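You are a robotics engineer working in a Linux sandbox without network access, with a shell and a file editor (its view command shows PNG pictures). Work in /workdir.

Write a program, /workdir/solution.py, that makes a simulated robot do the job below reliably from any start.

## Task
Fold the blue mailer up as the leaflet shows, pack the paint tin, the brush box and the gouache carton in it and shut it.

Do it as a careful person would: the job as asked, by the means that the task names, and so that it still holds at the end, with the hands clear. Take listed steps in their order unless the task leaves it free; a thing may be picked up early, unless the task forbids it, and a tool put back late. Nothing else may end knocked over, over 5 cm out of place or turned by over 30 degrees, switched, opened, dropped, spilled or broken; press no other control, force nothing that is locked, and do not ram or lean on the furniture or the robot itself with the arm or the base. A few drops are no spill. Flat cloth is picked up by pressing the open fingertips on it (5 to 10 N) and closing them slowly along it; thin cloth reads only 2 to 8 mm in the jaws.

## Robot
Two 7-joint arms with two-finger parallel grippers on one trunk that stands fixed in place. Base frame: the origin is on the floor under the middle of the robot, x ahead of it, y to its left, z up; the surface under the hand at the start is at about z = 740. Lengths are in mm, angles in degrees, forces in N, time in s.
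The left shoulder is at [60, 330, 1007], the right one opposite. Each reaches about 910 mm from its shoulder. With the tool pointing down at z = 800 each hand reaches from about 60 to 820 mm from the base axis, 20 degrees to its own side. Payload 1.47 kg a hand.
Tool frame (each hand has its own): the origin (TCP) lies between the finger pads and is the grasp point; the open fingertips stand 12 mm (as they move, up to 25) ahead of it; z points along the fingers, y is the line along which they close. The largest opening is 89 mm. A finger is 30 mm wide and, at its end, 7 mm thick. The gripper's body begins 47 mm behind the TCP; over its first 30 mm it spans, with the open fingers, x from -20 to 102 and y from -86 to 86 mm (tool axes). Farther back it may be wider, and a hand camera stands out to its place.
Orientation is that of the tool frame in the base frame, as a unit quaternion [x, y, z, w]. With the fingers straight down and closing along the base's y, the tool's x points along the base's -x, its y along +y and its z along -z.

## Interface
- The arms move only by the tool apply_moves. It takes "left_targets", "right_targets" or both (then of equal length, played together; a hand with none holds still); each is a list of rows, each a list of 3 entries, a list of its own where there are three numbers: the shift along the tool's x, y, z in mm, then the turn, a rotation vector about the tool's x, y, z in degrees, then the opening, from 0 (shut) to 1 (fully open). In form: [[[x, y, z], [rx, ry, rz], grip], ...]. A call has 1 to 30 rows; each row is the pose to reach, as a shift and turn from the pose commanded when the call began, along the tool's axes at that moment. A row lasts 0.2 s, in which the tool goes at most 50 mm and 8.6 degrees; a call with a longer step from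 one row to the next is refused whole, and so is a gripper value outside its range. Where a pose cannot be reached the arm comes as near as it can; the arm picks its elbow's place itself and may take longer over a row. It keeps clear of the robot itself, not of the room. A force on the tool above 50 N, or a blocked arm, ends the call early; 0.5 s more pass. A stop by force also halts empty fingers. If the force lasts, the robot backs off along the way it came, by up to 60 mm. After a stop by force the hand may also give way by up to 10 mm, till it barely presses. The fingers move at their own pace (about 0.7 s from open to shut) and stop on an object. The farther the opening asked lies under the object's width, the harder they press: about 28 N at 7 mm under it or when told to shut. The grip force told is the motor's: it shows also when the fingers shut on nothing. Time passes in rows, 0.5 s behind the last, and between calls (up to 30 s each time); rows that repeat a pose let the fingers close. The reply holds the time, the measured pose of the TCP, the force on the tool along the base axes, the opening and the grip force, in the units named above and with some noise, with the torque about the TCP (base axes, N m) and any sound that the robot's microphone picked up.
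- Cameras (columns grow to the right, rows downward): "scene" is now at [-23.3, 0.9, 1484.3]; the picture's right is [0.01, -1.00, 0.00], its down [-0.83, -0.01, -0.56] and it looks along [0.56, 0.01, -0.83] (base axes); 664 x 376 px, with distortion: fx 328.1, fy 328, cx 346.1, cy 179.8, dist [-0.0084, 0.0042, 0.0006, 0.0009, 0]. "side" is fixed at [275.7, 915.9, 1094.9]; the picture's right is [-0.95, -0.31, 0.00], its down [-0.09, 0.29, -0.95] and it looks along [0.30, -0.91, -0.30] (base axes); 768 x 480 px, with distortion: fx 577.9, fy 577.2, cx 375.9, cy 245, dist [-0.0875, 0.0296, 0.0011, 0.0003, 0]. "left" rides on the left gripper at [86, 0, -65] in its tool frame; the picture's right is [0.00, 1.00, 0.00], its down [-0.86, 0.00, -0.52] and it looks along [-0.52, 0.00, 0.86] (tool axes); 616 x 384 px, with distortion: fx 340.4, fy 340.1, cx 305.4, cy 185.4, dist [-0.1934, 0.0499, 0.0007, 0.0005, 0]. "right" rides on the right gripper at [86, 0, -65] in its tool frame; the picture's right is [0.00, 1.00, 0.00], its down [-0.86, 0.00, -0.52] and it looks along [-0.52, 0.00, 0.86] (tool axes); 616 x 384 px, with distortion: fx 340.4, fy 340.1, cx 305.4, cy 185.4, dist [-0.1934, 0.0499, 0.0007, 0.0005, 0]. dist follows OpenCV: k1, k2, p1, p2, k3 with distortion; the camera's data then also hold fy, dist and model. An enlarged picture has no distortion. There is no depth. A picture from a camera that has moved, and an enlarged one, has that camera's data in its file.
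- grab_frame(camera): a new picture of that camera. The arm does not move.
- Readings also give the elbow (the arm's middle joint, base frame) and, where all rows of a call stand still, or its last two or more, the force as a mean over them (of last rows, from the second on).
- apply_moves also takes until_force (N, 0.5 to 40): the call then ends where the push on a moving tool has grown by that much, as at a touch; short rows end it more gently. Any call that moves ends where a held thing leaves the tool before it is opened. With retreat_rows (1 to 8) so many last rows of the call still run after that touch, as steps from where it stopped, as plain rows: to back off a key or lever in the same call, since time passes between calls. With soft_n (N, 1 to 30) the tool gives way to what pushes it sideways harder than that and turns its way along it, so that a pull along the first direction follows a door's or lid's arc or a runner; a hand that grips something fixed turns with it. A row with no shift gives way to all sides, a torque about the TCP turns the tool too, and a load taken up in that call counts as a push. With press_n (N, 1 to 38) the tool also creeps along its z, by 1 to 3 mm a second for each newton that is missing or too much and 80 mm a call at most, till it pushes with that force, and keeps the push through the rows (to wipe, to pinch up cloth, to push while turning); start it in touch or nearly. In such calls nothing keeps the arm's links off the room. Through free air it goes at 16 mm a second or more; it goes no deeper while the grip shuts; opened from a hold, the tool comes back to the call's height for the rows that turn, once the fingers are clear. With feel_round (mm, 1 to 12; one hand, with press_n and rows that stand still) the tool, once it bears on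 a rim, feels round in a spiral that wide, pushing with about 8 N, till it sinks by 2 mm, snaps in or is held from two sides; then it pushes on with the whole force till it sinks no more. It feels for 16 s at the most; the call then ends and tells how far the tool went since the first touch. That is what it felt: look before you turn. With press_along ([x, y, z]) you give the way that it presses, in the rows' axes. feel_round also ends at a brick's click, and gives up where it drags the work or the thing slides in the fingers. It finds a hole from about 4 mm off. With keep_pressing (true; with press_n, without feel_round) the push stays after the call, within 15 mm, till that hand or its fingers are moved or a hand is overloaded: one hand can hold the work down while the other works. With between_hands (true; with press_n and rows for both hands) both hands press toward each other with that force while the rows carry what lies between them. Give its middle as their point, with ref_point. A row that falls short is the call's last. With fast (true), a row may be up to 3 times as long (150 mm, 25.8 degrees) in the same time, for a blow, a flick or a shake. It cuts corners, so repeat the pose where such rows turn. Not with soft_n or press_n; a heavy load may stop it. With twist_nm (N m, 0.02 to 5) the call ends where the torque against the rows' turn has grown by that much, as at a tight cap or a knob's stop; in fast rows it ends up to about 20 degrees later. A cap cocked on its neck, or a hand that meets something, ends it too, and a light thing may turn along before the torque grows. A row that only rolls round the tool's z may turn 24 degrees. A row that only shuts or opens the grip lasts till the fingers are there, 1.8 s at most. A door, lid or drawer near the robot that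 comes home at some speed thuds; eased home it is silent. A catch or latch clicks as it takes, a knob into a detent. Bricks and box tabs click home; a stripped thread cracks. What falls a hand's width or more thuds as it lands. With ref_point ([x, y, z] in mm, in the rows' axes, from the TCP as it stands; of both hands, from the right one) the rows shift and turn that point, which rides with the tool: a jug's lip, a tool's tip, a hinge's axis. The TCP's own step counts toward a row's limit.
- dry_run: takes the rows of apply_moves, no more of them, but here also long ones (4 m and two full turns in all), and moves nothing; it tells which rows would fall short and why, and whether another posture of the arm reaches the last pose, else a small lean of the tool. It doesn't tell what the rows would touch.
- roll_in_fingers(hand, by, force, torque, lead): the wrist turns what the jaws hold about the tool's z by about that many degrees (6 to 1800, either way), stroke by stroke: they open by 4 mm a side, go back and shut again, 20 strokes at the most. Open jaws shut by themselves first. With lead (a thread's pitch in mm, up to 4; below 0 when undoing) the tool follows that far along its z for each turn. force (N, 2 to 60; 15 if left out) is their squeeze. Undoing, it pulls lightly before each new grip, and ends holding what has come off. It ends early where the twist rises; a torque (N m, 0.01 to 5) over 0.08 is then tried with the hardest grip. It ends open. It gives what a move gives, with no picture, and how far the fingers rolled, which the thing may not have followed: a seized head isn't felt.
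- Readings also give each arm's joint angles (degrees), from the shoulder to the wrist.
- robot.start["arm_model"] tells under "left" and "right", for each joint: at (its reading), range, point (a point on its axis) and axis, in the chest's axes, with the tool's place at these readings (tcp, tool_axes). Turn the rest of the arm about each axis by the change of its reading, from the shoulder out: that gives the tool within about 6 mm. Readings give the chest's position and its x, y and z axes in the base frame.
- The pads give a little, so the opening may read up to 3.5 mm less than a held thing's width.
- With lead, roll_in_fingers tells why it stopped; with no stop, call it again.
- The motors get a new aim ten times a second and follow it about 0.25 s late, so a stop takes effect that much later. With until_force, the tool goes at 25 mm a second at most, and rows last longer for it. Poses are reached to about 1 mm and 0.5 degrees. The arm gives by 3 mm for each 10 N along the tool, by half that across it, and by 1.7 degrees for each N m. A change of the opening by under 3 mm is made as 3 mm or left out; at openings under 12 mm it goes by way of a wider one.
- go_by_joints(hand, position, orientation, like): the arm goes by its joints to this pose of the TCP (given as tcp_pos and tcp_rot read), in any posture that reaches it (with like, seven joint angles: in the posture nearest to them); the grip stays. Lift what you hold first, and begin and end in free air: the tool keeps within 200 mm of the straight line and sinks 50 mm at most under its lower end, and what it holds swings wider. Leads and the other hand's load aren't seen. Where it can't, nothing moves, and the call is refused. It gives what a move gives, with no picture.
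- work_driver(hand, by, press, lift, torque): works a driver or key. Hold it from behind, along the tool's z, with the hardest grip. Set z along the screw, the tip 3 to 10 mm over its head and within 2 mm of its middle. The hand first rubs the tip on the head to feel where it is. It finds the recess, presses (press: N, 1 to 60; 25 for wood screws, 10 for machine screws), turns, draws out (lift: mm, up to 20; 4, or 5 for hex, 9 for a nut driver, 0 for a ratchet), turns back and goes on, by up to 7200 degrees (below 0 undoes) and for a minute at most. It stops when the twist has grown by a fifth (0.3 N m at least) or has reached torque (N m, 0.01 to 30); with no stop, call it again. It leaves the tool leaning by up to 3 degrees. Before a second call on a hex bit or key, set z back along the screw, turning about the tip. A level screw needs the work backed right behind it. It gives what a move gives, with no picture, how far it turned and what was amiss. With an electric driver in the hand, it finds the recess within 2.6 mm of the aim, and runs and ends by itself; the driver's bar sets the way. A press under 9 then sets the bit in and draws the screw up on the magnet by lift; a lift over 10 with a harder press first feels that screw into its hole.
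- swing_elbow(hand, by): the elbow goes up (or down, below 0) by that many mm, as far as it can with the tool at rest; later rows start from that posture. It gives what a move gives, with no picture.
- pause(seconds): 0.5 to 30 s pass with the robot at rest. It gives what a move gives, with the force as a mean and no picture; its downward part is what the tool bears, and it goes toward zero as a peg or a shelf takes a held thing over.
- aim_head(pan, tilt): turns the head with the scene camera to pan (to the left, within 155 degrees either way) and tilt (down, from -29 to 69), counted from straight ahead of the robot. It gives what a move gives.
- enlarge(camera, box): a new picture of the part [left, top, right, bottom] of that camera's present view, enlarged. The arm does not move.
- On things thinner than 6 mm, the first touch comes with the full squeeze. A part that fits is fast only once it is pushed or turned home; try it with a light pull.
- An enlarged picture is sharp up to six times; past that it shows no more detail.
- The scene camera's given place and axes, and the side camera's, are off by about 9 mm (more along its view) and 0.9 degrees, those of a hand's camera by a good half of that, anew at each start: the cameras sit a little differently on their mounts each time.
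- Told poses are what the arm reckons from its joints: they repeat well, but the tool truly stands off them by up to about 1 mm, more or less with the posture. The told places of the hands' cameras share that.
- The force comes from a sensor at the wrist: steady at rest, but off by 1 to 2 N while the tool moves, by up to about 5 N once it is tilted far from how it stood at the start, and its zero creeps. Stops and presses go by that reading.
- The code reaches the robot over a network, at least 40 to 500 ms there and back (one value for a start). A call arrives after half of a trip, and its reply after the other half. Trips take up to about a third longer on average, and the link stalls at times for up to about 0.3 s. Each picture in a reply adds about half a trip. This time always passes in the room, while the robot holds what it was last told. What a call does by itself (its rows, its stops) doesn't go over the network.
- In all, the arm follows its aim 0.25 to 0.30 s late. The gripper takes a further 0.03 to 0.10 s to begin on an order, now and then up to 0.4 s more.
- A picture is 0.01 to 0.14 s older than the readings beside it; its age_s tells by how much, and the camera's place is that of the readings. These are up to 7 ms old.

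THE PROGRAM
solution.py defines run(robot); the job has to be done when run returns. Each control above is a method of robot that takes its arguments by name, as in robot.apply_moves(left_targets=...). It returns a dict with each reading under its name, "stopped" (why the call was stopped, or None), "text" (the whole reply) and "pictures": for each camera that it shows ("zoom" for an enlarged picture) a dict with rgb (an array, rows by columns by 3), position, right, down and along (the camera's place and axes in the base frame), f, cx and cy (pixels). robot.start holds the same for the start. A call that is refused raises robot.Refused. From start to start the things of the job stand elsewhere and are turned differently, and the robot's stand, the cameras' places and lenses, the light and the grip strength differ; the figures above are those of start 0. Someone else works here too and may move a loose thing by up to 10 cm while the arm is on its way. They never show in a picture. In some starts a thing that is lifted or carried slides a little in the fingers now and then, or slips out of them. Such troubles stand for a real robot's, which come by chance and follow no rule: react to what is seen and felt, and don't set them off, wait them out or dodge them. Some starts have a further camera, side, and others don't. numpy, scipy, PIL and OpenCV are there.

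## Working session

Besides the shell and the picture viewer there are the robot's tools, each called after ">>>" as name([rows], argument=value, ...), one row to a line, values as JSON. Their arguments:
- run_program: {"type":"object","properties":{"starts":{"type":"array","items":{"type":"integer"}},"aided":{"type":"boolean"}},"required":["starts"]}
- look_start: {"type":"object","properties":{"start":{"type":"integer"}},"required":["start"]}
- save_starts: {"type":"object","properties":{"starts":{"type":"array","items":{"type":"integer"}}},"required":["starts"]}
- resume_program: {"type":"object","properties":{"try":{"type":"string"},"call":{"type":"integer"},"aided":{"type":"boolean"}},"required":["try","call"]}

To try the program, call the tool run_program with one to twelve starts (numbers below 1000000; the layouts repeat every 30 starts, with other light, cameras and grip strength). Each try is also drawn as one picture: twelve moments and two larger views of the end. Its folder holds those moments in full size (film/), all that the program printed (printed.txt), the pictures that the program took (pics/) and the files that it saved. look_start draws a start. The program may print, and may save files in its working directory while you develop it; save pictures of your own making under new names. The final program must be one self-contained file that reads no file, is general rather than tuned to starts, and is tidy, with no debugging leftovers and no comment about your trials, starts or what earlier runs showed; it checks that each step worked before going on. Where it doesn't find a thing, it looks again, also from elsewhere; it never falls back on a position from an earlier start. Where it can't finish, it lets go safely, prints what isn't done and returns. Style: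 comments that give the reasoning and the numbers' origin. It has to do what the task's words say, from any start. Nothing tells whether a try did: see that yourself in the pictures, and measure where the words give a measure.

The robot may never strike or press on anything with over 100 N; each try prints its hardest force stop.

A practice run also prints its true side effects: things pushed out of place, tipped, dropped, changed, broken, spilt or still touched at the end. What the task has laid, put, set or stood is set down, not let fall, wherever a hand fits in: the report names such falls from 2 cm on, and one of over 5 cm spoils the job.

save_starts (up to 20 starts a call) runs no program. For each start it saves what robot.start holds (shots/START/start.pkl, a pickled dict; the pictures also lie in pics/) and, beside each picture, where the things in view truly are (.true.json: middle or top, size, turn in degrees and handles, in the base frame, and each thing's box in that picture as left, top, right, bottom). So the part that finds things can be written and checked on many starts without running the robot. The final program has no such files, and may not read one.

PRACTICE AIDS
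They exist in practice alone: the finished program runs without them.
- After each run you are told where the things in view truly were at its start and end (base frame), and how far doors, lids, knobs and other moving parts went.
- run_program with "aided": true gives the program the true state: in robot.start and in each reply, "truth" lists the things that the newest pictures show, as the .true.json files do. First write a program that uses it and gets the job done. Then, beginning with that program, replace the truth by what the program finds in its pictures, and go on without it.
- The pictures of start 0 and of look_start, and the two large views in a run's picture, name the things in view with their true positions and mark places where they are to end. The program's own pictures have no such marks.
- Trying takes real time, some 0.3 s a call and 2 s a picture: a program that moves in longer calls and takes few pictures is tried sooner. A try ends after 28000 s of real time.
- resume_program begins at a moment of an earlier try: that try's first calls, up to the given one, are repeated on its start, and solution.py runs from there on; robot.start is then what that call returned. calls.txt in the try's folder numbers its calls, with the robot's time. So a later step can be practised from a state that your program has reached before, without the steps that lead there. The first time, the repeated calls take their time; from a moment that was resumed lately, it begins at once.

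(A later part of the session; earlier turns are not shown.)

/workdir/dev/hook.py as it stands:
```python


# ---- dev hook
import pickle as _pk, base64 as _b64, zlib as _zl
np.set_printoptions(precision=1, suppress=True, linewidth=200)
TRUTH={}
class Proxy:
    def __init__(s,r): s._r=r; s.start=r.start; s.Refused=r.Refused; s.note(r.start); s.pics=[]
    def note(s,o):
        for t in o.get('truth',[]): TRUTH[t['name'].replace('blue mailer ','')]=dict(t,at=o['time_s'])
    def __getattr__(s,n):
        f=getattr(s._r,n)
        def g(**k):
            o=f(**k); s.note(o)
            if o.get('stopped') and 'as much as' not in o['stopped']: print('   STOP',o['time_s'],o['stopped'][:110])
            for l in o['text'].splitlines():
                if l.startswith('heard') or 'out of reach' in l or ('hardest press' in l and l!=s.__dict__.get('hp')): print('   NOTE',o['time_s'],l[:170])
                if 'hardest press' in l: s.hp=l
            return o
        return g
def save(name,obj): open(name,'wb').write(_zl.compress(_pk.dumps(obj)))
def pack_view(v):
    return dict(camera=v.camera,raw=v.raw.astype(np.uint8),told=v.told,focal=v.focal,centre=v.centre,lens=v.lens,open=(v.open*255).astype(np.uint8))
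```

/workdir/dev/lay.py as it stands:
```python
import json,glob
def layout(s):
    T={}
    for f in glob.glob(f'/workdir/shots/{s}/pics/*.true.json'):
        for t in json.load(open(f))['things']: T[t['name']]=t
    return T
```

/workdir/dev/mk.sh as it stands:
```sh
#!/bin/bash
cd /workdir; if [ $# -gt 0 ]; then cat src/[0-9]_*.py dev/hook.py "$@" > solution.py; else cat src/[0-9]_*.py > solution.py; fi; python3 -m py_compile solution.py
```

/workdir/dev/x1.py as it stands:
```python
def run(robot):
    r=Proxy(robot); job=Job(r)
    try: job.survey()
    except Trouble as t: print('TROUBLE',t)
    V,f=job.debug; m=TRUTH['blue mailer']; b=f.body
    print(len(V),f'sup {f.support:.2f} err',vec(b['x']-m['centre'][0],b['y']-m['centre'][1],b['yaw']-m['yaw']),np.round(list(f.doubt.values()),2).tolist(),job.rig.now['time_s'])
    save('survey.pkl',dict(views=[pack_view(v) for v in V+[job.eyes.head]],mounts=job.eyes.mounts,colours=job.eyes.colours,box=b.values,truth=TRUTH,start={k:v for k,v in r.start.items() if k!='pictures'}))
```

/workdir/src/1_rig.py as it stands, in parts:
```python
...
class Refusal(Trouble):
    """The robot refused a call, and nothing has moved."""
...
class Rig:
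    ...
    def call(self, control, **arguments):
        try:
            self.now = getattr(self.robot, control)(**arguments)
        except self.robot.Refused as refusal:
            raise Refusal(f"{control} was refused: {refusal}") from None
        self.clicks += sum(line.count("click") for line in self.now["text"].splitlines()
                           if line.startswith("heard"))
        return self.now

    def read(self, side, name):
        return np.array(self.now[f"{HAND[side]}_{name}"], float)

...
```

```bash
cd /workdir; cat dev/steps.py
```

```text
FOLD=Mail((490,270),-110)
def wall(M,U,a,g,r=34,x=-1,dw=0):
    return M.tool((U,-61.5-r*cd(a),1.5+r*sd(a)+dw),[0,cd(a),-sd(a)],[x,0,0],g)
def margin(arm,q): return min((q-arm.lo).min(),(arm.hi-q).min())
def holder_pose(M,U,sg,w,v=35,az=90,lean=6):
    """sg: +1 leans to the right, -1 to the left; (U,v,w) is the middle of the lower finger's edge"""
    d=np.array([sg*sd(az),cd(az),0]); x=np.array([-sg*cd(az),sd(az),0]); z=-d*sd(lean)+DOWN*cd(lean)
    y=np.cross(z,x); return M.tool((U,v,w),z,x,0,off=(0,-6.3*np.sign(y[2]),24))
def folder_pose(M,U,fx,v,w,t=0): return M.tool((U,v,w),[0,sd(t),-cd(t)],[fx,0,0],0,off=(0,-6.3*fx,24))
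def roles(b,M):
    best=(-999,)
    for F,H,sg in (('right','left',-1),('left','right',1)):
        for U in (45,-45):
            qh=b.arm[H].ik(*holder_pose(M,U,sg,3)[:2]); hi=b.arm[H].ik(*holder_pose(M,U,sg,90)[:2])
            if qh is None or hi is None: continue
            for fx in (1,-1):
                qf=[b.arm[F].ik(*folder_pose(M,U,fx,*x)[:2]) for x in ((-138,0,0),(-46,60,25),(-150,90,0))]
                if any(q is None for q in qf): continue
                g=min(gap(balls(b.arm[H],qh),balls(b.arm[F],q)) for q in qf); m=min(margin(b.arm[H],qh),margin(b.arm[H],hi),*[margin(b.arm[F],q) for q in qf])
                c=min(g,40)+min(30,m)
                if c>best[0]: best=(c,F,H,U,sg,fx,round(g),round(m))
    return best
def touch(b,h,P):
    b.go(h,P,step=1.5,until_force=2)
def bear(b,h,n,side=np.zeros(3)):
    """lean on the table by position until the force is n"""
    p,R=b.cmd[h]; f0=b.force(h)[2]-1; D=n/4
    for i in range(3):
        b.go(h,(p+DOWN*D+side,R),S,S,step=3); f=b.force(h)[2]-f0
        if abs(f-n)<3: break
        D*=np.clip(n/max(f,1),0.5,2)
def front(b):
    M=mail(b); c,F,H,U,sg,fx,g,m=roles(b,M); print(F,U,fx,g,m)
    Hp=lambda w,v=35: holder_pose(M,U,sg,w,v); Fp=lambda v,w,t=0: folder_pose(M,U,fx,v,w,t)
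    b.joints(F,*Fp(-160,100)[:2]); b.joints(H,*Hp(90)[:2])
    b.move(**{H:[Hp(10)],F:[Fp(-138,7)]})
    touch(b,H,Hp(-12)); touch(b,F,Fp(-138,-15))
    w0=tipof(b,M,F)[2]
    b.press(H,30,rows=8); rep(b,M,'hold')
    arc=lambda a,r=57,t=0: Fp(-61.5-r*cd(a)-1.5*sd(a),w0+(r+np.interp(a,[40,70],[4,0]))*sd(a),t)
    b.go(F,Fp(-136,w0-1.2),Fp(-119,w0-1.2),S,step=2.5); rep(b,M,'push'); b.go(F,*[arc(a) for a in range(5,21,5)],step=2.5); rep(b,M,'20'); b.go(F,*[arc(a) for a in range(25,41,5)],step=2.5); rep(b,M,'40')
    if b.truth()['front wall']['now']<15: raise SystemExit
    b.go(F,*[arc(a,np.interp(a,[40,70],[57,58]),np.interp(a,[50,90],[0,25])) for a in range(45,106,5)],*[S]*15,step=6); rep(b,M,'105')
    b.go(F,Fp(-110,70,25),Fp(-130,130,10),step=20); rep(b,M,'rel')
    b.go(H,Hp(30),Hp(110))
    b.joints('right',*PARK['right'])
PARK={'right':(np.array([450,-130,1000.]),frame(DOWN,[0,1,0])),'left':(np.array([380,560,1000.]),frame(DOWN,[0,-1,0]))}
def settle(b,h,P,n=2,lim=15):
    for i in range(n):
        e=np.clip(P[0]-b.pose(h)[0],-lim,lim); b.go(h,(b.cmd[h][0]+e,None),S,step=10)
RG=46
def grab(b,h='left',U=-45):
    M=mail(b)
    b.joints(h,*wall(M,U,72,0.8,130)[:2])
    b.go(h,wall(M,U,72,0.8,100),wall(M,U,72,0.8,40),S); b.go(h,(None,None,0)); rep(b,M,'pinch '+st(b,h))
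    b.go(h,wall(M,U,80,0,48),wall(FOLD,U,80,0,48),wall(FOLD,U,90,0,RG),step=25,turn=6); M=FOLD; rep(b,M,'carried')
def wing(M,th,lam,om,g=0,r=15,s=55,sg=1,shift=(0,0,0)):
    c=np.array([sg*91.7,61.5+68.5*cd(th),1.5+68.5*sd(th)]); l=np.array([0,cd(lam),sd(lam)]); n=np.array([0,-sd(lam),cd(lam)])
    e=np.array([sg*cd(om),0,0])+n*sd(om); m=-np.array([sg*sd(om),0,0])+n*cd(om)
    return M.tool(c+l*s+e*r+m*max(0,g*FULL/2-1.5)+shift,-e,l,g)
def back(b,H='left',W='right',U=-45,TH=158):
    M=FOLD
    b.joints(W,*wing(M,0,0,40,0.45,shift=(90,0,80))[:2])
    b.move(**{H:[wall(M,U,60,0,RG,dw=60)],W:[wing(M,0,0,40,0.45,shift=(90,0,-2))]}); rep(b,M,'lift')
    b.go(W,wing(M,0,0,40,0.45,shift=(25,0,-2)),step=15); rep(b,M,'under')
    b.move(**{H:[wall(M,U,95,0,RG-1)],W:[wing(M,0,0,40,0.45)]},step=10); rep(b,M,'in')
    b.go(W,wing(M,0,0,40,0.3),wing(M,0,0,40,0.2),S,(wing(M,0,0,40,0)[0],None)); b.go(W,(None,None,0)); rep(b,M,'pinch '+st(b,W))
    P=lambda th: wing(M,th,np.interp(th,[0,40,110,TH],[0,85,90,112]),np.interp(th,[15,45],[40,0]))
    b.go(W,*[P(t) for t in range(5,46,5)],S,turn=6); rep(b,M,'45 '+st(b,W))
    b.go(W,*[P(t) for t in range(50,111,5)],S,turn=6); rep(b,M,'110 '+st(b,W))
    b.go(H,wall(M,U,57,0,RG-1)); rep(b,M,'lean')
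    b.go(W,*[P(t) for t in np.linspace(115,TH,8)],S,S,turn=6); rep(b,M,'over '+st(b,W))
    for i in range(3):
        b.last=b.r.pause(seconds=4); p,R=b.pose(W); c=M.inv(p+R@[-55,0,24]); print('est',round(180-math.degrees(math.asin((c[2]-1.5)/68.5))),end=' '); rep(b,M,'held '+st(b,W))
        e=min(c[2]-1.5-68.5*sd(TH),(28-b.force(W)[2])*0.8)
        if i<2 and e>1: b.go(W,(b.cmd[W][0]+DOWN*e,None),S,step=4); print(round(e),b.force(W))
    b.go(W,*[wing(M,t,l,0) for t,l in ((135,105),(120,95),(105,85))],wing(M,90,76,-25),*[S]*6,wing(M,90,78,0),S); rep(b,M,'back')
    b.go(H,wall(M,U,90,0,RG-1))
    b.go(W,(None,None,0.6),S,S,S); p,R=b.cmd[W]; b.go(W,(p-R[:,2]*90,R)); rep(b,M,'free')
def repinch(b,h,M,U0,U,x=1):
    b.go(h,(None,None,0.4)); b.go(h,wall(M,U,88,0.4,40,x),S); b.go(h,(None,None,0))
def side_tool(M,sg,u,v,w,lean,g=0):
    """tool leaning outward, jaws in the u-w plane, camera to the front; (u,v,w) is the tip of the inner finger's back"""
    R=M.R@frame([-sg*sd(lean),0,-cd(lean)],[0,-1,0]); side=np.sign(R[:,1]@(M.R@[-sg*cd(lean),0,sd(lean)]))
    return (M(sg*u,v,w)-R@np.array([0,side*(g/2+6.3),tipz(g)]),R,g/FULL)
def ear(b,h,M,sg,sv):
    E=lambda a,d,w=17: side_tool(M,sg,99.3+a,sv*(63-d),w,46)
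    D=-54 if sv>0 else -26; b.go(h,E(100,D,50),E(70,D),E(36,D),S)
    b.go(h,E(40,-10),E(35,17),E(19,33),E(1,40),E(-15,44),E(-32,44),step=10); b.last=b.r.pause(seconds=6); rep(b,M,f'ear {sv}')
    b.go(h,E(20,40),E(100,40,50)); rep(b,M,'rel')
def side(b,h,H,M,sg,U,x=-1):
    T=lambda u,w,lean=50,g=0,v=-15: side_tool(M,sg,u,v,w,lean,g)
    p,R=b.cmd[H]; Q=rot(M.v,-5*sg); c=M(-sg*103,0,0)
    b.move(**{h:[T(275,60),T(270,12)],H:[(c+Q@(p-c),Q@R)]}); b.go(h,T(232,12),step=20); rep(b,M,'under')
    b.go(H,(p,R)); rep(b,M,'down')
    b.go(h,*[T(102.5+128*cd(a)+1.5*sd(a),1.5+128*sd(a)) for a in range(10,91,10)],S,step=15); rep(b,M,'up')
    b.go(h,*[T(100-48*sd(c),75+48*cd(c),50*(1-c/90),min(75,c)) for c in range(0,91,15)],S,step=12); rep(b,M,'over')
    b.go(h,T(55,55,0,75),S,step=8); b.go(h,T(55,32,0,75),S,step=8); rep(b,M,'down')
    for g in (30,18,13,10): b.go(h,(None,None,g/FULL),S,S,S,S)
    rep(b,M,'sq '+st(b,h))
    b.go(h,(b.cmd[h][0]+DOWN*8,None,10/FULL),S,S,step=2); rep(b,M,'push '+st(b,h))
    b.go(h,(None,None,0.3)); b.go(h,(b.cmd[h][0]+UP*90,None)); rep(b,M,'free')
ST2=Mail((460,150),-72)
def lidpt(s,lam,n=0): return np.array([0,61.5+s*cd(lam)-n*sd(lam),70+s*sd(lam)+n*cd(lam)])
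def fly(b,h,P):
    b.joints(h,P[0],P[1])
def best(b,h,f):
    """the flip of the hand with more room in the joints"""
    o=[]
    for x in (1,-1):
        qs=[b.arm[h].ik(*P[:2]) for P in f(x)]
        o.append((-999 if any(q is None for q in qs) else min(margin(b.arm[h],q)-abs(q[2])/2 for q in qs),x))
    return max(o)[1]
def lidback(b,h,M,U):
    P=lambda lam,x,s=150: M.tool(lidpt(s,lam)+[U,-15,0],DOWN,[0,x,0],0)
    x=best(b,h,lambda x:[P(100,x),P(0,x)])
    fly(b,h,P(100,x,200)); b.go(h,P(100,x),*[P(l,x) for l in range(90,-6,-10)],step=25); b.last=b.r.pause(seconds=3); rep(b,M,'lid back')
    b.go(h,*[P(l,x) for l in range(10,71,20)],P(80,x,200)); rep(b,M,'lid free')
GOODS={'brush box':(160,36,16),'gouache carton':(90,26,17),'paint tin':(125,52,16)}
def where(b,M,name):
    t=b.truth().get(name)
    return None if t is None else (M.inv(t['centre']),round((t['yaw']-np.degrees(np.arctan2(M.u[1],M.u[0]))+90)%180-90),t['tilt'])
def pack(b,M,name,t,v0,floor,h='right',bite=9):
    L,W,H=GOODS[name]; G=Mail(t['centre'],t['yaw']); top=t['foot_top_z'][1]-740
    A=lambda N,v,w,x,g: N.tool((0,v,w),DOWN,[x,0,0],g/FULL,off=(0,0,tipz(W)))
    x=best(b,h,lambda x:[A(M,0,20,x,0)]); xg=x if G.u@M.u>0 else -x
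    fly(b,h,A(G,0,top+110,xg,0)); b.go(h,A(G,0,top+30,xg,W+24),A(G,0,top-bite,xg,W+24),S,S,step=25); f0=b.force(h)
    b.go(h,(None,None,(W-5)/FULL)); b.go(h,A(G,0,110,xg,W-5),S,S,S,S,step=25); print(name,st(b,h),b.force(h)-f0)
    b.go(h,A(M,v0,110,x,W-5),A(M,v0,floor+H-bite+28,x,W-5),S,step=30); rep(b,M,'over')
    b.go(h,A(M,v0,floor+H-bite-3,x,W-5),step=4,until_force=1.5); rep(b,M,'down '+str(b.last['stopped'])[:30])
    b.go(h,(None,None,(W+5)/FULL),S,S); b.go(h,A(M,v0,120,x,W+5),step=20); rep(b,M,'out'); print(where(b,M,name))
def shove(b,M,h='right'):
    P=lambda v,w,x: M.tool((0,v,w),DOWN,[0,x,0],55/FULL,off=(0,0,tipz(55)))
    x=best(b,h,lambda x:[P(0,10,x)])
    fly(b,h,P(-38,140,x)); b.go(h,P(-38,90,x),P(-38,9,x),S,step=20); rep(b,M,'in')
    b.go(h,P(6,9,x),S,step=6); rep(b,M,'shoved'); b.go(h,P(0,9,x),P(0,130,x),step=25); print(where(b,M,'brush box'))
def both(b,way,**kw):
    """way: list of functions of the side (-1 left, +1 right)"""
    return b.move(left=[w(-1) if callable(w) else w for w in way],right=[w(1) if callable(w) else w for w in way],**kw)
def lidax(lam): return np.array([0,cd(lam),sd(lam)]),np.array([0,-sd(lam),cd(lam)])
def flap_pose(M,lam,a,u,g,r=33):
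    l=lidax(lam+a)[0]
    return lambda sg: M.tool(lidpt(117,lam)+l*r+[sg*u,0,0],[-sg,0,0],l,g/FULL)
def wing_pose(M,lam,om,r,g,s=71):
    l,n=lidax(lam)
    def f(sg):
        e=np.array([sg*cd(om),0,0])+n*sd(om)
        return M.tool(lidpt(s,lam)+[sg*91.7,0,0]+e*r,-e,l,g/FULL)
    return f
def anvil_pose(M,lam,u,g,c=0,s=71):
    l,n=lidax(lam)
    return lambda sg: M.tool(lidpt(s,lam,g/2-1.5-c)+[sg*u,0,0],[-sg,0,0],l,g/FULL,off=(0,0,tipz(g)))
G=lambda g:(None,None,g/FULL)
def allang(b):
    T=b.truth(); return ' '.join(f"{k}={T[n]['now']:.0f}" for k,n in (('L','lid'),('TF','tuck flap'),('LW','left lid wing'),('RW','right lid wing')) if n in T)
def rp(b,M,tag):
    f=lambda x:','.join(f'{a:.0f}' for a in x); m=b.truth().get('blue mailer')
    print(tag,'|',allang(b),(f(M.inv(m['centre']))+f" {m['yaw']:.0f} t{m['tilt']}" if m else ''),*[f"| {h[0]} {f(tipof(b,M,h))} F{f(M.R.T@b.force(h))} {st(b,h)}" for h in HANDS if np.linalg.norm(tipof(b,M,h))<350])
def pinch_flap(M,lam,a,beta,sg,fx,U=60,r=30,back=0,g=0):
    l=lidax(lam+a)[0]; o=np.array([sg,0,0.]); d=o*cd(beta)+l*sd(beta); x=fx*(l*cd(beta)-o*sd(beta))
    return M.tool(lidpt(117,lam)+l*r+o*U+d*back,-d,x,g/FULL)
def pinch_wing(M,lam,om,gam,sg,fx,r=25,s=71,back=0,g=0):
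    l,n=lidax(lam); e=np.array([sg*cd(om),0,0])+n*sd(om); d=e*cd(gam)+l*sd(gam); x=fx*(l*cd(gam)-e*sd(gam))
    return M.tool(lidpt(s,lam)+[sg*91.7,0,0]+e*r+d*back,-d,x,g/FULL)
def jj(b): print('   J',[int(x) for x in b.last['left_joint angles']],[int(x) for x in b.last['right_joint angles']],b.last['right_elbow'])
def flap(b,M,lam,top=120):
    h='right'; P=lambda a,back=0,g=0: pinch_flap(M,lam,a,24,1,-1,U=62,back=back,g=g)
    fly(b,h,P(0,100,45)); jj(b)
    b.go(h,P(0,50,45),P(0,0,45),S,step=25); rp(b,M,'in')
    b.go(h,G(0)); rp(b,M,'pinch')
    b.go(h,*[P(a) for a in range(10,top+1,10)],*[S]*30,turn=5); rp(b,M,'flap'); jj(b)
    b.go(h,*[P(a) for a in range(top-10,69,-10)],turn=5); b.go(h,G(35)); b.go(h,P(70,100,35)); rp(b,M,'free')
def wings(b,M,lam0,lam=28,gam=18,top=125):
    W=lambda om,back=0,g=0,lam=lam: (lambda sg: pinch_wing(M,lam,om,gam,sg,1,back=back,g=g))
    for h,sg in (('left',-1),('right',1)): fly(b,h,W(0,90,45,lam0)(sg))
    both(b,[W(0,50,45,lam0),W(0,0,45,lam0),S],step=25); both(b,[G(0)]); rp(b,M,'pinch')
    both(b,[W(a) for a in range(10,91,10)]+[S]*10,turn=5); rp(b,M,'wings')
    both(b,[W(a) for a in range(80,59,-10)]+[W(50,lam=lam0)],turn=5)
    def A(u,g,c=0,lam=lam0,shut=False):
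        l,n=lidax(lam); return lambda sg: M.tool(lidpt(71,lam,g/2-1.5-c)+[sg*u,0,0],[-sg,0,0],-l,0 if shut else g/FULL,off=(0,0,tipz(g)))
    arc=lambda a,r=40,lam=lam0: A(91.7+r*cd(a)+1.5*sd(a),r*sd(a)-1.5*cd(a)+1.5,0,lam)
    flat=lambda lam: A(54,9,0,lam,True)
    for h,sg in (('right',1),('left',-1)):
        b.go(h,G(30)); b.go(h,W(50,70,30,lam0)(sg)); fly(b,h,A(190,46,4)(sg))
        b.go(h,A(130,46,4)(sg),step=20); b.go(h,A(92,43,1)(sg),step=8); rp(b,M,'sweep')
        b.go(h,*[arc(a)(sg) for a in (100,110,120,130,137,144,150,156,162)],S,flat(lam0)(sg),step=5); b.go(h,G(0)); rp(b,M,'squeezed')
    both(b,[flat(l) for l in np.linspace(lam0,top,12)]+[S]*20,turn=5); rp(b,M,'raised')
    end=top-24
    both(b,[flat(l) for l in np.linspace(top,end,4)],turn=5); rp(b,M,'back')
    for h,sg in (('left',-1),('right',1)):
        b.go(h,*[arc(a,lam=end)(sg) for a in range(160,95,-10)],A(110,46,2,end)(sg),step=6); b.go(h,A(170,46,4,end)(sg)); rp(b,M,'free')
        if h=='left': steady(b,M)
def steady(b,M,h='left',sg=-1,v=-15):
    P=lambda u,w: M.tool((sg*u,v,w),[-sg*sd(20),0,-cd(20)],[sg,0,0],0,off=(-15,0,24))
    fly(b,h,P(220,150)); b.go(h,P(130,100),P(97,84),S); touch(b,h,P(97,55)); b.press(h,12); rp(b,M,'held')
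def shut(b,M,h='right',U=15,g=58):
    def V(lam,a,r,x):
        l,n=lidax(lam+a); return M.tool(lidpt(117,lam)+l*r-1.5*n+[U,g/2,0],DOWN,[x,0,0],g/FULL,off=(0,0,tipz(g)))
    x=1; up=lambda P,d:(P[0]+UP*d,P[1],P[2])
    P=V(97,69,45,x); fly(b,h,(P[0]+M.R@[230,0,70],P[1])); b.go(h,up(P,60)); jj(b); b.go(h,V(97,69,45,x),S)
    for c in ((108,77,44),(120,86,42),(135,98,38),(142,106,35),(150,111,30),(158,108,23)):
        b.go(h,V(*c,x),step=6); rp(b,M,str(c))
    B=lambda lam,s,d=0: M.tool(lidpt(s,lam,-1.5)+[U,-g/2,-d],DOWN,[x,0,0],g/FULL,off=(0,0,tipz(g)))
    for c in ((163,62),(170,78),(178,85),(180,85,3),(180,85,6)):
        b.go(h,B(*c),S,step=4); rp(b,M,str(c))
    b.last=b.r.pause(seconds=8); b.go(h,B(180,85,-70),step=10); rp(b,M,'let go'); b.last=b.r.pause(seconds=8); rp(b,M,'later')
```

```bash
cd /workdir; cat dev/base.py dev/lib.py; cat dev/out.sh dev/mont.py; for i in 9 10 11 12 13; do echo "# e$i"; cat dev/e$i.py; done; ls runs | tail -8
```

```text
import numpy as np, json, pickle, math, cv2
from scipy.spatial.transform import Rotation as Rot
from PIL import Image
np.set_printoptions(precision=1, suppress=True, linewidth=160)
HANDS=('left','right')
def unit(v):
    v=np.asarray(v,float); return v/np.linalg.norm(v)
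def rot(axis,deg): return Rot.from_rotvec(unit(axis)*np.radians(deg)).as_matrix()
def frame(z,x):
    z=unit(z); x=np.asarray(x,float); x=unit(x-z*(x@z)); return np.column_stack([x,np.cross(z,x),z])
def rv(R): return np.degrees(Rot.from_matrix(R).as_rotvec())
ARM_MODEL={'left': {'at': [39.3, -15.33, -14.47, 122.71, -4.05, 72.09, -153.37], 'range': [[-175.0, 175.0], [-116.0, 118.0], [-175.0, 175.0], [-3.0, 181.0], [-175.0, 175.0], [-95.0, 178.0], [-175.0, 175.0]], 'point': [[60.0, 330.0, 0.0], [60.0, 330.0, 0.0], [0.0, 379.1, 282.6], [46.3, 358.2, 296.0], [361.6, 206.7, 264.9], [361.6, 206.7, 264.9], [429.8, 172.7, 168.1]], 'axis': [[0.0, 0.0, -1.0], [0.6334, 0.7739, 0.0], [0.2046, -0.1675, -0.9644], [0.4268, 0.9019, -0.0661], [-0.8518, 0.4255, 0.3057], [0.4472, 0.8944, 0.0011], [-0.0022, -0.0002, 1.0]], 'slides': [False, False, False, False, False, False, False], 'tcp': [430.1, 172.7, 18.3], 'tool_axes': [[-1.0, -0.0012, -0.0022], [-0.0012, 1.0, 0.0002], [0.0022, 0.0002, -1.0]]}, 'right': {'at': [47.53, -26.19, -25.11, 127.88, -11.11, 76.37, -152.65], 'range': [[-175.0, 175.0], [-116.0, 118.0], [-175.0, 175.0], [-3.0, 181.0], [-175.0, 175.0], [-95.0, 178.0], [-175.0, 175.0]], 'point': [[60.0, -330.0, 0.0], [60.0, -330.0, 0.0], [-27.3, -425.4, 262.9], [17.9, -409.0, 283.9], [336.3, -261.0, 277.2], [336.3, -261.0, 277.2], [403.8, -226.0, 180.2]], 'axis': [[0.0, 0.0, 1.0], [-0.7377, 0.6752, 0.0], [-0.298, -0.3256, 0.8973], [-0.4109, 0.8922, 0.1873], [0.8631, 0.4469, -0.2354], [-0.4598, 0.888, 0.0], [0.0002, 0.0001, -1.0]], 'slides': [False, False, False, False, False, False, False], 'tcp': [403.8, -226.0, 30.4], 'tool_axes': [[-1.0, -0.0004, -0.0002], [-0.0004, 1.0, 0.0001], [0.0002, 0.0001, -1.0]]}}
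class Arm:
    def __init__(s,h):
        m=ARM_MODEL[h]; s.at=np.array(m['at']); s.lo,s.hi=np.array(m['range']).T
        s.pt=np.array(m['point'])+[0,0,1007.]; s.ax=np.array([unit(a) for a in m['axis']]); s.tcp=np.array(m['tcp'])+[0,0,1007.]; s.R0=np.array(m['tool_axes']).T
    def fk(s,q):
        R=np.eye(3); t=np.zeros(3); P=[]; A=[]
        Rs=Rot.from_rotvec(s.ax*np.radians(q-s.at)[:,None]).as_matrix()
        for i in range(7):
            P.append(R@s.pt[i]+t); A.append(R@s.ax[i]); t=t+R@(s.pt[i]-Rs[i]@s.pt[i]); R=R@Rs[i]
        return R@s.tcp+t,R@s.R0,np.array(P),np.array(A)
    def solve(s,p,R,q,w3=None):
        q=np.array(q,float)
        for it in range(60):
            x,Q,P,A=s.fk(q); e=np.r_[p-x,200*Rot.from_matrix(R@Q.T).as_rotvec()]
            if np.linalg.norm(e)<0.5: return q
            J=np.vstack([np.cross(A,x-P).T,200*A.T])
            if w3 is not None: J[:,2]=0
            d=np.degrees(J.T@np.linalg.solve(J@J.T+100*np.eye(6),e)); q=q+d*min(1,25/abs(d).max())
            q[6]=(q[6]+180)%360-180; q[:6]=np.clip(q,s.lo,s.hi)[:6]
        return None
    def ik(s,p,R):
        best=None
        for j3 in (0,-25,25,-50,50):
            d=p-s.pt[0]; j1=np.degrees(np.arctan2(d[1],d[0]))*s.ax[0][2]
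            for seed in ([j1,0,j3,100,0,70,0],[j1,20,j3,100,80,80,0],[j1,20,j3,100,-80,80,0]):
                q=s.solve(p,R,seed,w3=0)
                if q is not None and q[5]>0: break
            if q is None: continue
            m=min((q-s.lo).min(),(s.hi-q).min()); c=abs(j3)*0.5+max(0,25-m)*2+max(0,-400-s.fk(q)[2][3][1])
            if best is None or c<best[0]: best=(c,q)
        return None if best is None else best[1]
LOG=[]
class Bot:
    def __init__(s,robot):
        s.r=robot; s.last=robot.start; s.cmd={}; s.grip={}; s.arm={}
        for h in HANDS:
            s.arm[h]=Arm(h); s.sync(h); s.grip[h]=min(1,s.last[h+'_opening']/88.8)
    def pose(s,h): return np.array(s.last[h+'_tcp_pos'],float),Rot.from_quat(s.last[h+'_tcp_rot']).as_matrix()
    def sync(s,h): s.cmd[h]=s.pose(h)
    def force(s,h): return np.array(s.last[h+'_force'])
    def rows(s,h,way,step,turn):
        p,R=s.cmd[h]; g=s.grip[h]; out=[]
        for w in way:
            q=p if w[0] is None else np.asarray(w[0],float); Q=R if w[1] is None else w[1]
            if len(w)>2 and w[2] is not None: g=w[2]
            d=Rot.from_matrix(R.T@Q).as_rotvec()
            n=max(1,math.ceil(np.linalg.norm(q-p)/step-1e-6),math.ceil(np.degrees(np.linalg.norm(d))/turn-1e-6))
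            out.append([n,p,R,q,d,g]); p,R=q,Q
        return out
    def move(s,left=None,right=None,step=40,turn=8,**kw):
        W={h:w for h,w in zip(HANDS,(left,right)) if w is not None}
        S={h:s.rows(h,w,step,turn) for h,w in W.items()}
        m=max(len(x) for x in S.values()); P={h:[] for h in S}
        for i in range(m):
            n=max(x[i][0] for x in S.values() if i<len(x))
            for h,x in S.items():
                if i<len(x):
                    _,p,R,q,d,g=x[i]
                    P[h]+=[(p+(q-p)*k/n,R@Rot.from_rotvec(d*k/n).as_matrix(),g) for k in range(1,n+1)]
                else: P[h]+=[P[h][-1]]*n
        N=len(next(iter(P.values())))
        a=-30
        while a+30<N:
            a+=30; args={}
            for h in P:
                p0,R0=s.cmd[h]
                args[h+'_targets']=[[[float(x) for x in R0.T@(p-p0)],[float(x) for x in rv(R0.T@R)],float(g)] for p,R,g in P[h][a:a+30]]
            q0={h:s.last[h+'_joint angles'] for h in P}
            s.last=s.r.apply_moves(**args,**kw)
            if not s.last['stopped'] and 'press_n' not in kw:
                LOG.extend((h,q0[h],s.cmd[h],P[h][a:a+30],s.last[h+'_joint angles']) for h in P); pickle.dump(LOG,open('log.pkl','wb'))
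            for h in P:
                p,R,g=P[h][min(a+30,N)-1]; s.cmd[h]=(p,R); s.grip[h]=g
            if s.last['stopped'] or 'press_n' in kw or 'soft_n' in kw:
                if s.last['stopped']: print('   STOP',s.last['stopped'][:200]) if 'as much as was asked' not in s.last['stopped'] else None
                for h in P: s.sync(h)
                if s.last['stopped'] and not any(k in s.last['stopped'] for k in ('as much as was asked','left the tool')): raise SystemExit
                if s.last['stopped'] and 'left the tool' in s.last['stopped']:
                    import re; a+=int(re.search(r'row (\d+)',s.last['stopped']).group(1))-1-30; a=min(a,N-31); s.notes(); continue
                if s.last['stopped']: s.notes(); break
            for h in P:
                e=np.linalg.norm(s.pose(h)[0]-s.cmd[h][0]); ea=np.linalg.norm(rv(s.pose(h)[1].T@s.cmd[h][1]))
                if e>30 or ea>8 or (h+' hand out of reach') in s.last['text']:
                    print('   OFF',h,round(e),round(ea),[l for l in s.last['text'].split('\n') if not l.startswith(('left_','right_','chest','head','time'))],s.last[h+'_joint angles']); s.sync(h); raise SystemExit
            s.notes()
        return s.last
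    def go(s,h,*way,**kw): return s.move(**{h:list(way)},**kw)
    def joints(s,h,p,R,like=None):
        if like is None: like=s.arm[h].ik(p,R)
        if like is None: print('NO IK',h,p); raise SystemExit
        kw={'like':[float(x) for x in like]}
        s.last=s.r.go_by_joints(hand=h,position=[float(x) for x in p],orientation=[float(x) for x in Rot.from_matrix(R).as_quat()],**kw)
        s.cmd[h]=(np.array(p,float),R); s.notes()
    def notes(s):
        for l in s.last['text'].split('\n'):
            if ('hardest press' in l and l!=getattr(s,'hp','')) or 'sound' in l or 'hear' in l or 'click' in l: print('   NOTE',l[:150],s.last['time_s'])
            if 'hardest press' in l: s.hp=l
    def press(s,h,n=15,along=None,rows=4):
        d=s.cmd[h][1].T@(DOWN if along is None else along)
        return s.go(h,*[(None,None)]*rows,press_n=n,keep_pressing=True,press_along=[float(x) for x in d])
    def truth(s): return {t['name'].replace('blue mailer ',''):t for t in s.last.get('truth',[])}
    def angles(s):
        T=s.truth(); m=T.get('blue mailer')
        ab=lambda n:''.join(w[0] for w in n.split()).upper()
        return ' '.join(sorted(f"{ab(n)}={t['now']:.0f}" for n,t in T.items() if 'now' in t and abs(t['now'])>0.6))+(f" | {[int(x) for x in m['centre']]} {m['yaw']:.0f} t{m['tilt']}" if m else '')
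    def zoom(s,cam,P,half):
        c=s.r.start['pictures'].get(cam) if cam in('side',) and cam in s.r.start.get('pictures',{}) else None
        if c is None: c=s.r.grab_frame(camera=cam)['pictures'][cam]
        d=np.asarray(P,float)-c['position']; z=d@c['along']; x=c['cx']+c['f']*(d@c['right'])/z; y=c['cy']+c['f']*(d@c['down'])/z
        H,W=c['rgb'].shape[:2]; w=min(half*c['f']/z,W/2); hh=w*H/W
        x=np.clip(x,w,W-w); y=np.clip(y,hh,H-hh)
        r=s.r.enlarge(camera=cam,box=[int(x-w),int(y-hh),int(x+w),int(y+hh)]); return r['pictures']['zoom']
DOWN=np.array([0,0,-1.]); UP=-DOWN

TIP=24.0
class Mail:
    def __init__(s,c,yaw): s.o=np.array([c[0],c[1],740.]); s.R=rot(UP,yaw); s.u,s.v=s.R[:,0],s.R[:,1]
    def __call__(s,u,v,w): return s.o+s.R@np.array([u,v,w],float)
    def inv(s,p): return s.R.T@(np.asarray(p)-s.o)
    def tool(s,tip,z,x,g=None,off=(0,0,TIP)):
        R=s.R@frame(z,x); return (s(*tip)-R@np.array(off,float),R,g)
def mail(b):
    m=b.truth()['blue mailer']; return Mail(m['centre'],m['yaw'])
def tipof(b,M,h,off=(0,0,TIP)):
    p,R=b.pose(h); return M.inv(p+R@np.array(off,float))
def rep(b,M,tag=''):
    f=lambda x:','.join(f'{a:.0f}' for a in x)
    print(tag,'|',b.angles(),*[f"| {h[0]} {f(tipof(b,M,h))} F{f(M.R.T@b.force(h))}" for h in HANDS if np.linalg.norm(tipof(b,M,h))<300])
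sd=lambda a:math.sin(math.radians(a)); cd=lambda a:math.cos(math.radians(a))
FULL=88.8
def tipz(g): return 12-42.04+math.sqrt(55**2-(g/2-8.9)**2)
S=(None,None)
def st(b,h): return f"g={b.last[h+'_opening']:.1f}/{b.last[h+'_grip_force']:.0f}N"
def balls(arm,q,g=0):
    p,R,P,A=arm.fk(q); out=[]
    bend=P[4]-A[4]*342.5*np.sign(A[4]@(P[4]-P[3])); top=P[6]-R[:,2]*110
    for a,c,r in ((P[0],P[2],62),(P[3]-A[3]*40,P[3]+A[3]*40,62),(P[3],bend,58),(bend,P[4],52),(P[4]-A[5]*40,P[4]+A[5]*40,52),(top,P[6],46)):
        n=int(np.linalg.norm(c-a)/40)+2; out+=[(*(a+(c-a)*t),r) for t in np.linspace(0,1,n)]
    k=36+g*32
    for x,y,z,r in ((0,0,-120,42),(0,-18,-80,38),(0,18,-80,38),(-36,0,-100,28),(0,k,-45,20),(0,-k,-45,20),(0,g*44+6,-12,18),(0,-g*44-6,-12,18),(0,g*44,10,16),(0,-g*44,10,16),(86,0,-65,25),(55,0,-70,22)):
        out.append((*(p+R@[x,y,z]),r))
    return np.array(out)
def gap(A,B): return (np.linalg.norm(A[:,None,:3]-B[None,:,:3],axis=2)-A[:,None,3]-B[None,:,3]).min()
import glob,json,pickle,time,sys
for _f in sorted(glob.glob('/workdir/src/[0-9]_*.py')): exec(compile(open(_f).read(),_f,'exec'))
from PIL import Image
np.set_printoptions(precision=1,suppress=True,linewidth=200)
exec(open('/workdir/dev/lay.py').read())
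class StartOnly:
    Refused=type('Refused',(Exception,),{})
    def __init__(s,n): s.start=pickle.load(open(f'/workdir/shots/{n}/start.pkl','rb'))
def overlay(view,body,scale=1,all_=False):
    im=np.clip(view.raw*(140/np.median(view.raw))**0.7,0,255).astype(np.uint8); im[view.open<0.5]=im[view.open<0.5]*0.75
    im=cv2.resize(im,None,fx=scale,fy=scale,interpolation=cv2.INTER_CUBIC)
    F=body.faces(); pairs,n=view.rim(F); P=view.project(np.vstack(F))
    px=lambda p:tuple(int(c*16) for c in (p+0.5)*scale-0.5)
    if all_:
        for i in view.shown(F): cv2.polylines(im,[np.array([px(p) for p in view.project(F[i])],np.int32)],True,(255,160,0),1,cv2.LINE_AA,4)
    if len(pairs):
        m=P[pairs].mean(1); d=view.edges(body.colour,m,n,4)
        for a,e in zip(m,d): cv2.circle(im,px(a),18,(255,0,0) if np.isnan(e) else (255,255,0) if abs(e)>1.5 else (0,255,0),-1,cv2.LINE_AA,4)
    return im
def sheet(ims,cols,w,out='/workdir/view/m.png',labels=None):
    h=int(w*0.6); W=np.zeros((h*((len(ims)+cols-1)//cols),w*cols,3),np.uint8)
    for i,im in enumerate(ims):
        s=min(w/im.shape[1],h/im.shape[0]); im=cv2.resize(im,(int(im.shape[1]*s),int(im.shape[0]*s)),interpolation=cv2.INTER_AREA)
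        if labels: cv2.putText(im,str(labels[i]),(3,13),0,0.45,(255,255,0),1,cv2.LINE_AA)
        W[h*(i//cols):,w*(i%cols):][:im.shape[0],:im.shape[1]]=im
    Image.fromarray(W).save(out)
#!/bin/bash
cd /workdir; d=$(ls -d runs/* | sort -V | tail -1); echo $d; cut -c1-${1:-260} $d/printed.txt; tail -1 $d/calls.txt; ls $d/pics | grep png | grep -v '^000' | tr '\n' ' '
import sys,glob
from PIL import Image, ImageDraw
# mont.py out cols width files...
out,cols,w=sys.argv[1],int(sys.argv[2]),int(sys.argv[3]); fs=sys.argv[4:]
h=int(w*0.625); rows=(len(fs)+cols-1)//cols
W=Image.new('RGB',(w*cols,h*rows))
for i,f in enumerate(fs):
    im=Image.open(f).convert('RGB'); s=min(w/im.width,h/im.height); im=im.resize((int(im.width*s),int(im.height*s)),Image.LANCZOS)
    ImageDraw.Draw(im).text((3,3),f.split('/')[-1][:-4],fill=(255,255,0))
    W.paste(im,(w*(i%cols),h*(i//cols)))
W.save(out)
# e9
def run(robot):
    b=Bot(robot); M=mail(b); h='left'
    fw=lambda: b.truth()['front wall']['now']
    b.joints(h,*wall(M,-50,75,0.8,130)[:2]); a3=fw()
    for seq in (((110,2),),((110,3),),((110,8),),((48,1),(110,8)),((40,3),(110,8)),((30,5),),((90,8),),((110,8),)):
        M=mail(b); e=max(a3,62); b.go(h,wall(M,-50,e,0.8,r=100),wall(M,-50,e,0.8,r=40)); b.go(h,(None,None,0))
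        for a,t in seq:
            b.go(h,wall(M,-50,a,0,r=40),*[S]*(5*t-3),turn=8)
        e=min(a,85); b.go(h,wall(M,-50,e,0,r=40),(None,None,0.8),wall(M,-50,e,0.8,r=100)); a3=fw()
        print(seq,f'set {a3:.1f}')
# e10
def run(robot):
    b=Bot(robot); b.grip['right']=0; M=ST2; rep(b,M,'start')
    import sys
    T={'paint tin':{'centre':[546.0,-226.0,757.0],'yaw':-57.0,'foot_top_z':[749.0,765.0]},'brush box':{'centre':[480.0,-268.0,757.0],'yaw':-57.0,'foot_top_z':[749.0,765.0]},'gouache carton':{'centre':[424.0,-304.0,757.0],'yaw':-57.0,'foot_top_z':[749.0,766.0]}}
    b.go('left',(b.cmd['left'][0]+UP*90,None)); b.joints('left',*PARK['left'])
    lidback(b,'left',M,-50); b.joints('left',*PARK['left'])
    b.go('right',(None,None,0.4)); b.go('right',wall(M,45,90,0.4,150,1)); M=mail(b)
    pack(b,M,'brush box',T['brush box'],0,3); M=mail(b); shove(b,M); M=mail(b)
    pack(b,M,'gouache carton',T['gouache carton'],-2,3); M=mail(b)
    pack(b,M,'paint tin',T['paint tin'],4,20)
    b.joints('right',*PARK['right']); b.zoom('scene',M(0,30,40),220)
# e11
def run(robot):
    b=Bot(robot); M=Mail((438,130),-90)
    wings(b,M,38); M=mail(b); shut(b,M)
    b.go('left',(b.cmd['left'][0]+UP*80,None)); b.joints('right',*PARK['right']); b.joints('left',*PARK['left'])
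    b.zoom('scene',M(0,30,100),220)
# e12
def run(robot):
    b=Bot(robot); M=Mail((438,130),-90); b.grip['right']=0; end=101
    def A(u,g,c=0,lam=0,shut=False):
        l,n=lidax(lam); return lambda sg: M.tool(lidpt(71,lam,g/2-1.5-c)+[sg*u,0,0],[-sg,0,0],-l,0 if shut else g/FULL,off=(0,0,tipz(g)))
    arc=lambda a,r=40,lam=0: A(91.7+r*cd(a)+1.5*sd(a),r*sd(a)-1.5*cd(a)+1.5,0,lam)
    steady(b,M); h,sg='right',1
    b.go(h,*[arc(a,lam=end)(sg) for a in range(160,95,-10)],A(110,46,2,end)(sg),step=6); b.go(h,A(170,46,4,end)(sg)); rp(b,M,'free')
    M=mail(b); shut(b,M)
    b.go('left',(b.cmd['left'][0]+UP*80,None)); b.joints('right',*PARK['right']); b.joints('left',*PARK['left'])
    b.zoom('scene',M(0,30,100),220)
# e13
def run(robot):
    b=Bot(robot); M=mail(b); h='left'
    b.joints('right',*PARK['right'])
    L=lambda M,w,g: M.tool((0,45,w),DOWN,[0,1,0],g/FULL,off=(0,0,tipz(g)))
    b.joints(h,*L(M,100,0)[:2])
    for g,n,du,dy,step in ((FULL,5,40,0,8),(FULL,12,-40,0,8),(FULL,25,40,0,8),(FULL,12,0,20,8),(60,5,0,-20,8),(60,12,-40,0,3),(0,12,40,0,8),(FULL,2.5,-40,20,8)):
        M=mail(b); yaw=b.truth()['blue mailer']['yaw']
        b.go(h,L(M,14,g),S,S,S); touch(b,h,L(M,-8,g)); b.go(h,S,S,S,S,S,press_n=n,keep_pressing=True); f=b.force(h)
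        p,R=b.cmd[h]; c=M(0,45,0); Q=rot(UP,dy)
        b.go(h,(c+Q@(p-c)+M.u*du,Q@R),S,S,step=step,turn=3,press_n=n)
        N=mail(b); print(g,n,du,dy,'->',M.inv(N(0,45,0))-[0,45,0],b.truth()['blue mailer']['yaw']-yaw,M.R.T@f,M.R.T@b.force(h),b.last['left_moment'])
        b.go(h,(b.cmd[h][0]+UP*20,None))
047_start0
048_start0
049_start13
049_start14
049_start16
049_start20
049_start23
049_start4
```

```bash
cd /workdir; python3 - <<'E'
import re
p='src/1_rig.py'; s=open(p).read()
s=s.replace('''            self.now = getattr(self.robot, control)(**arguments)
        except self.robot.Refused as refusal:
            raise Refusal(f"{control} was refused: {refusal}") from None
        self.clicks += sum(line.count("click") for line in self.now["text"].splitlines()
                           if line.startswith("heard"))
        return self.now
''','''            reply = getattr(self.robot, control)(**arguments)
        except self.robot.Refused as refusal:
            raise Refusal(f"{control} was refused: {refusal}") from None
        self.now = {**self.now, **reply}       # a reply with only a picture has no readings
        self.clicks += sum(line.count("click") for line in reply["text"].splitlines()
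                           if line.startswith("heard"))
        return reply
''')
open(p,'w').write(s)
p='dev/hook.py'; s=open(p).read()
s=s.replace("""        for t in o.get('truth',[]): TRUTH[t['name'].replace('blue mailer ','')]=dict(t,at=o['time_s'])""","""        s.t=o.get('time_s',s.__dict__.get('t',0))
        for t in o.get('truth',[]): TRUTH[t['name'].replace('blue mailer ','')]=dict(t,at=s.t)""").replace("o['time_s']","s.t")
open(p,'w').write(s)
E
cat dev/lay.py; dev/mk.sh dev/x1.py
```

```text
import json,glob
def layout(s):
    T={}
    for f in glob.glob(f'/workdir/shots/{s}/pics/*.true.json'):
        for t in json.load(open(f))['things']: T[t['name']]=t
    return T
```

>>> run_program(starts=[14], aided=true)

```text
start 14: the program ran to its end; ended at 45 s after 23 calls; force stops 0; side effects: none; picture: runs/050_start14/film.png
truly, at the start (base frame, mm): blue mailer middle [429.0, 302.0, 741.0], turned -121.0 degrees; paint tin middle [449.0, -116.0, 757.0], turned -79.0 degrees; blue mailer inside top [433.0, 300.0, 743.0], turned -121.0 degrees; brush box middle [373.0, -131.0, 757.0], turned -79.0 degrees; gouache carton middle [307.0, -144.0, 757.0], turned -79.0 degrees; blue mailer left outer wall middle [501.0, 420.0, 741.0], turned to 0.0 degrees (shut 90.0, open 0.0); blue mailer left wall top middle [521.0, 452.0, 741.0], turned to 0.0 degrees (shut 90.0, open 0.0); blue mailer left back ear middle [577.0, 362.0, 741.0], turned to 0.0 degrees (shut 90.0, open 0.0); blue mailer left inner wall middle [540.0, 484.0, 741.0], turned to 0.0 degrees (shut 90.0, open 0.0); goods board middle [381.0, -130.0, 744.0], turned -79.0 degrees; blue mailer left front ear middle [415.0, 460.0, 741.0], turned to -0.0 degrees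 (shut 90.0, open 0.0); blue mailer back wall middle [512.0, 252.0, 741.0], turned to -0.0 degrees (shut 90.0, open 0.0); blue mailer left lid wing middle [654.0, 304.0, 741.0], turned to 0.0 degrees (shut 90.0, open 0.0); blue mailer front wall middle [348.0, 351.0, 741.0], turned to 0.0 degrees (shut 90.0, open 0.0); blue mailer lid middle [592.0, 203.0, 741.0], turned to 0.0 degrees (shut 90.0, open 0.0); blue mailer right lid wing middle [532.0, 102.0, 741.0], turned to 0.0 degrees (shut 90.0, open 0.0)
truly, at the end (base frame, mm): blue mailer middle [429.0, 302.0, 741.0], turned -121.0 degrees; paint tin middle [449.0, -116.0, 757.0], turned -79.0 degrees; blue mailer inside top [433.0, 300.0, 743.0], turned -121.0 degrees; brush box middle [373.0, -131.0, 757.0], turned -79.0 degrees; gouache carton middle [307.0, -144.0, 757.0], turned -79.0 degrees; blue mailer left front ear middle [415.0, 460.0, 741.0], turned to -0.0 degrees (shut 90.0, open 0.0); blue mailer left outer wall middle [501.0, 420.0, 741.0], turned to 0.0 degrees (shut 90.0, open 0.0); blue mailer left wall top middle [521.0, 452.0, 741.0], turned to 0.0 degrees (shut 90.0, open 0.0); blue mailer left inner wall middle [540.0, 484.0, 741.0], turned to 0.0 degrees (shut 90.0, open 0.0); blue mailer front wall middle [348.0, 351.0, 741.0], turned to 0.0 degrees (shut 90.0, open 0.0); goods board middle [381.0, -130.0, 744.0], turned -79.0 degrees; blue mailer left back ear middle [577.0, 362.0, 741.0], turned to 0.0 degrees (shut 90.0, open 0.0); blue mailer back wall middle [512.0, 252.0, 741.0], turned to -0.0 degrees (shut 90.0, open 0.0); blue mailer right front ear middle [282.0, 242.0, 741.0], turned to -0.0 degrees (shut 90.0, open 0.0); blue mailer right outer wall middle [358.0, 184.0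, 741.0], turned to 0.0 degrees (shut 90.0, open 0.0); blue mailer left lid wing middle [654.0, 304.0, 741.0], turned to 0.0 degrees (shut 90.0, open 0.0)
truly, parts that move: blue mailer left outer wall turns from 90 (shut) to 0 (open) degrees: 0 at the start, 0 to 0 on the way, 0 at the end; blue mailer left wall top turns from 90 (shut) to 0 (open) degrees: 0 at the start, 0 to 0 on the way, 0 at the end; blue mailer left back ear turns from 90 (shut) to 0 (open) degrees: 0 at the start, 0 to 0 on the way, 0 at the end; blue mailer left inner wall turns from 90 (shut) to 0 (open) degrees: 0 at the start, 0 to 0 on the way, 0 at the end; blue mailer left front ear turns from 90 (shut) to 0 (open) degrees: -0 at the start, -0 to -0 on the way, -0 at the end; blue mailer back wall turns from 90 (shut) to 0 (open) degrees: -0 at the start, -0 to -0 on the way, -0 at the end; blue mailer left lid wing turns from 90 (shut) to 0 (open) degrees: 0 at the start, 0 to 0 on the way, 0 at the end; blue mailer front wall turns from 90 (shut) to 0 (open) degrees: 0 at the start, 0 to 0 on the way, 0 at the end
6 sup 1.00 err [ 1.3 -1.2 -0.7] [0.22, 0.24, 0.17] 43.7
```

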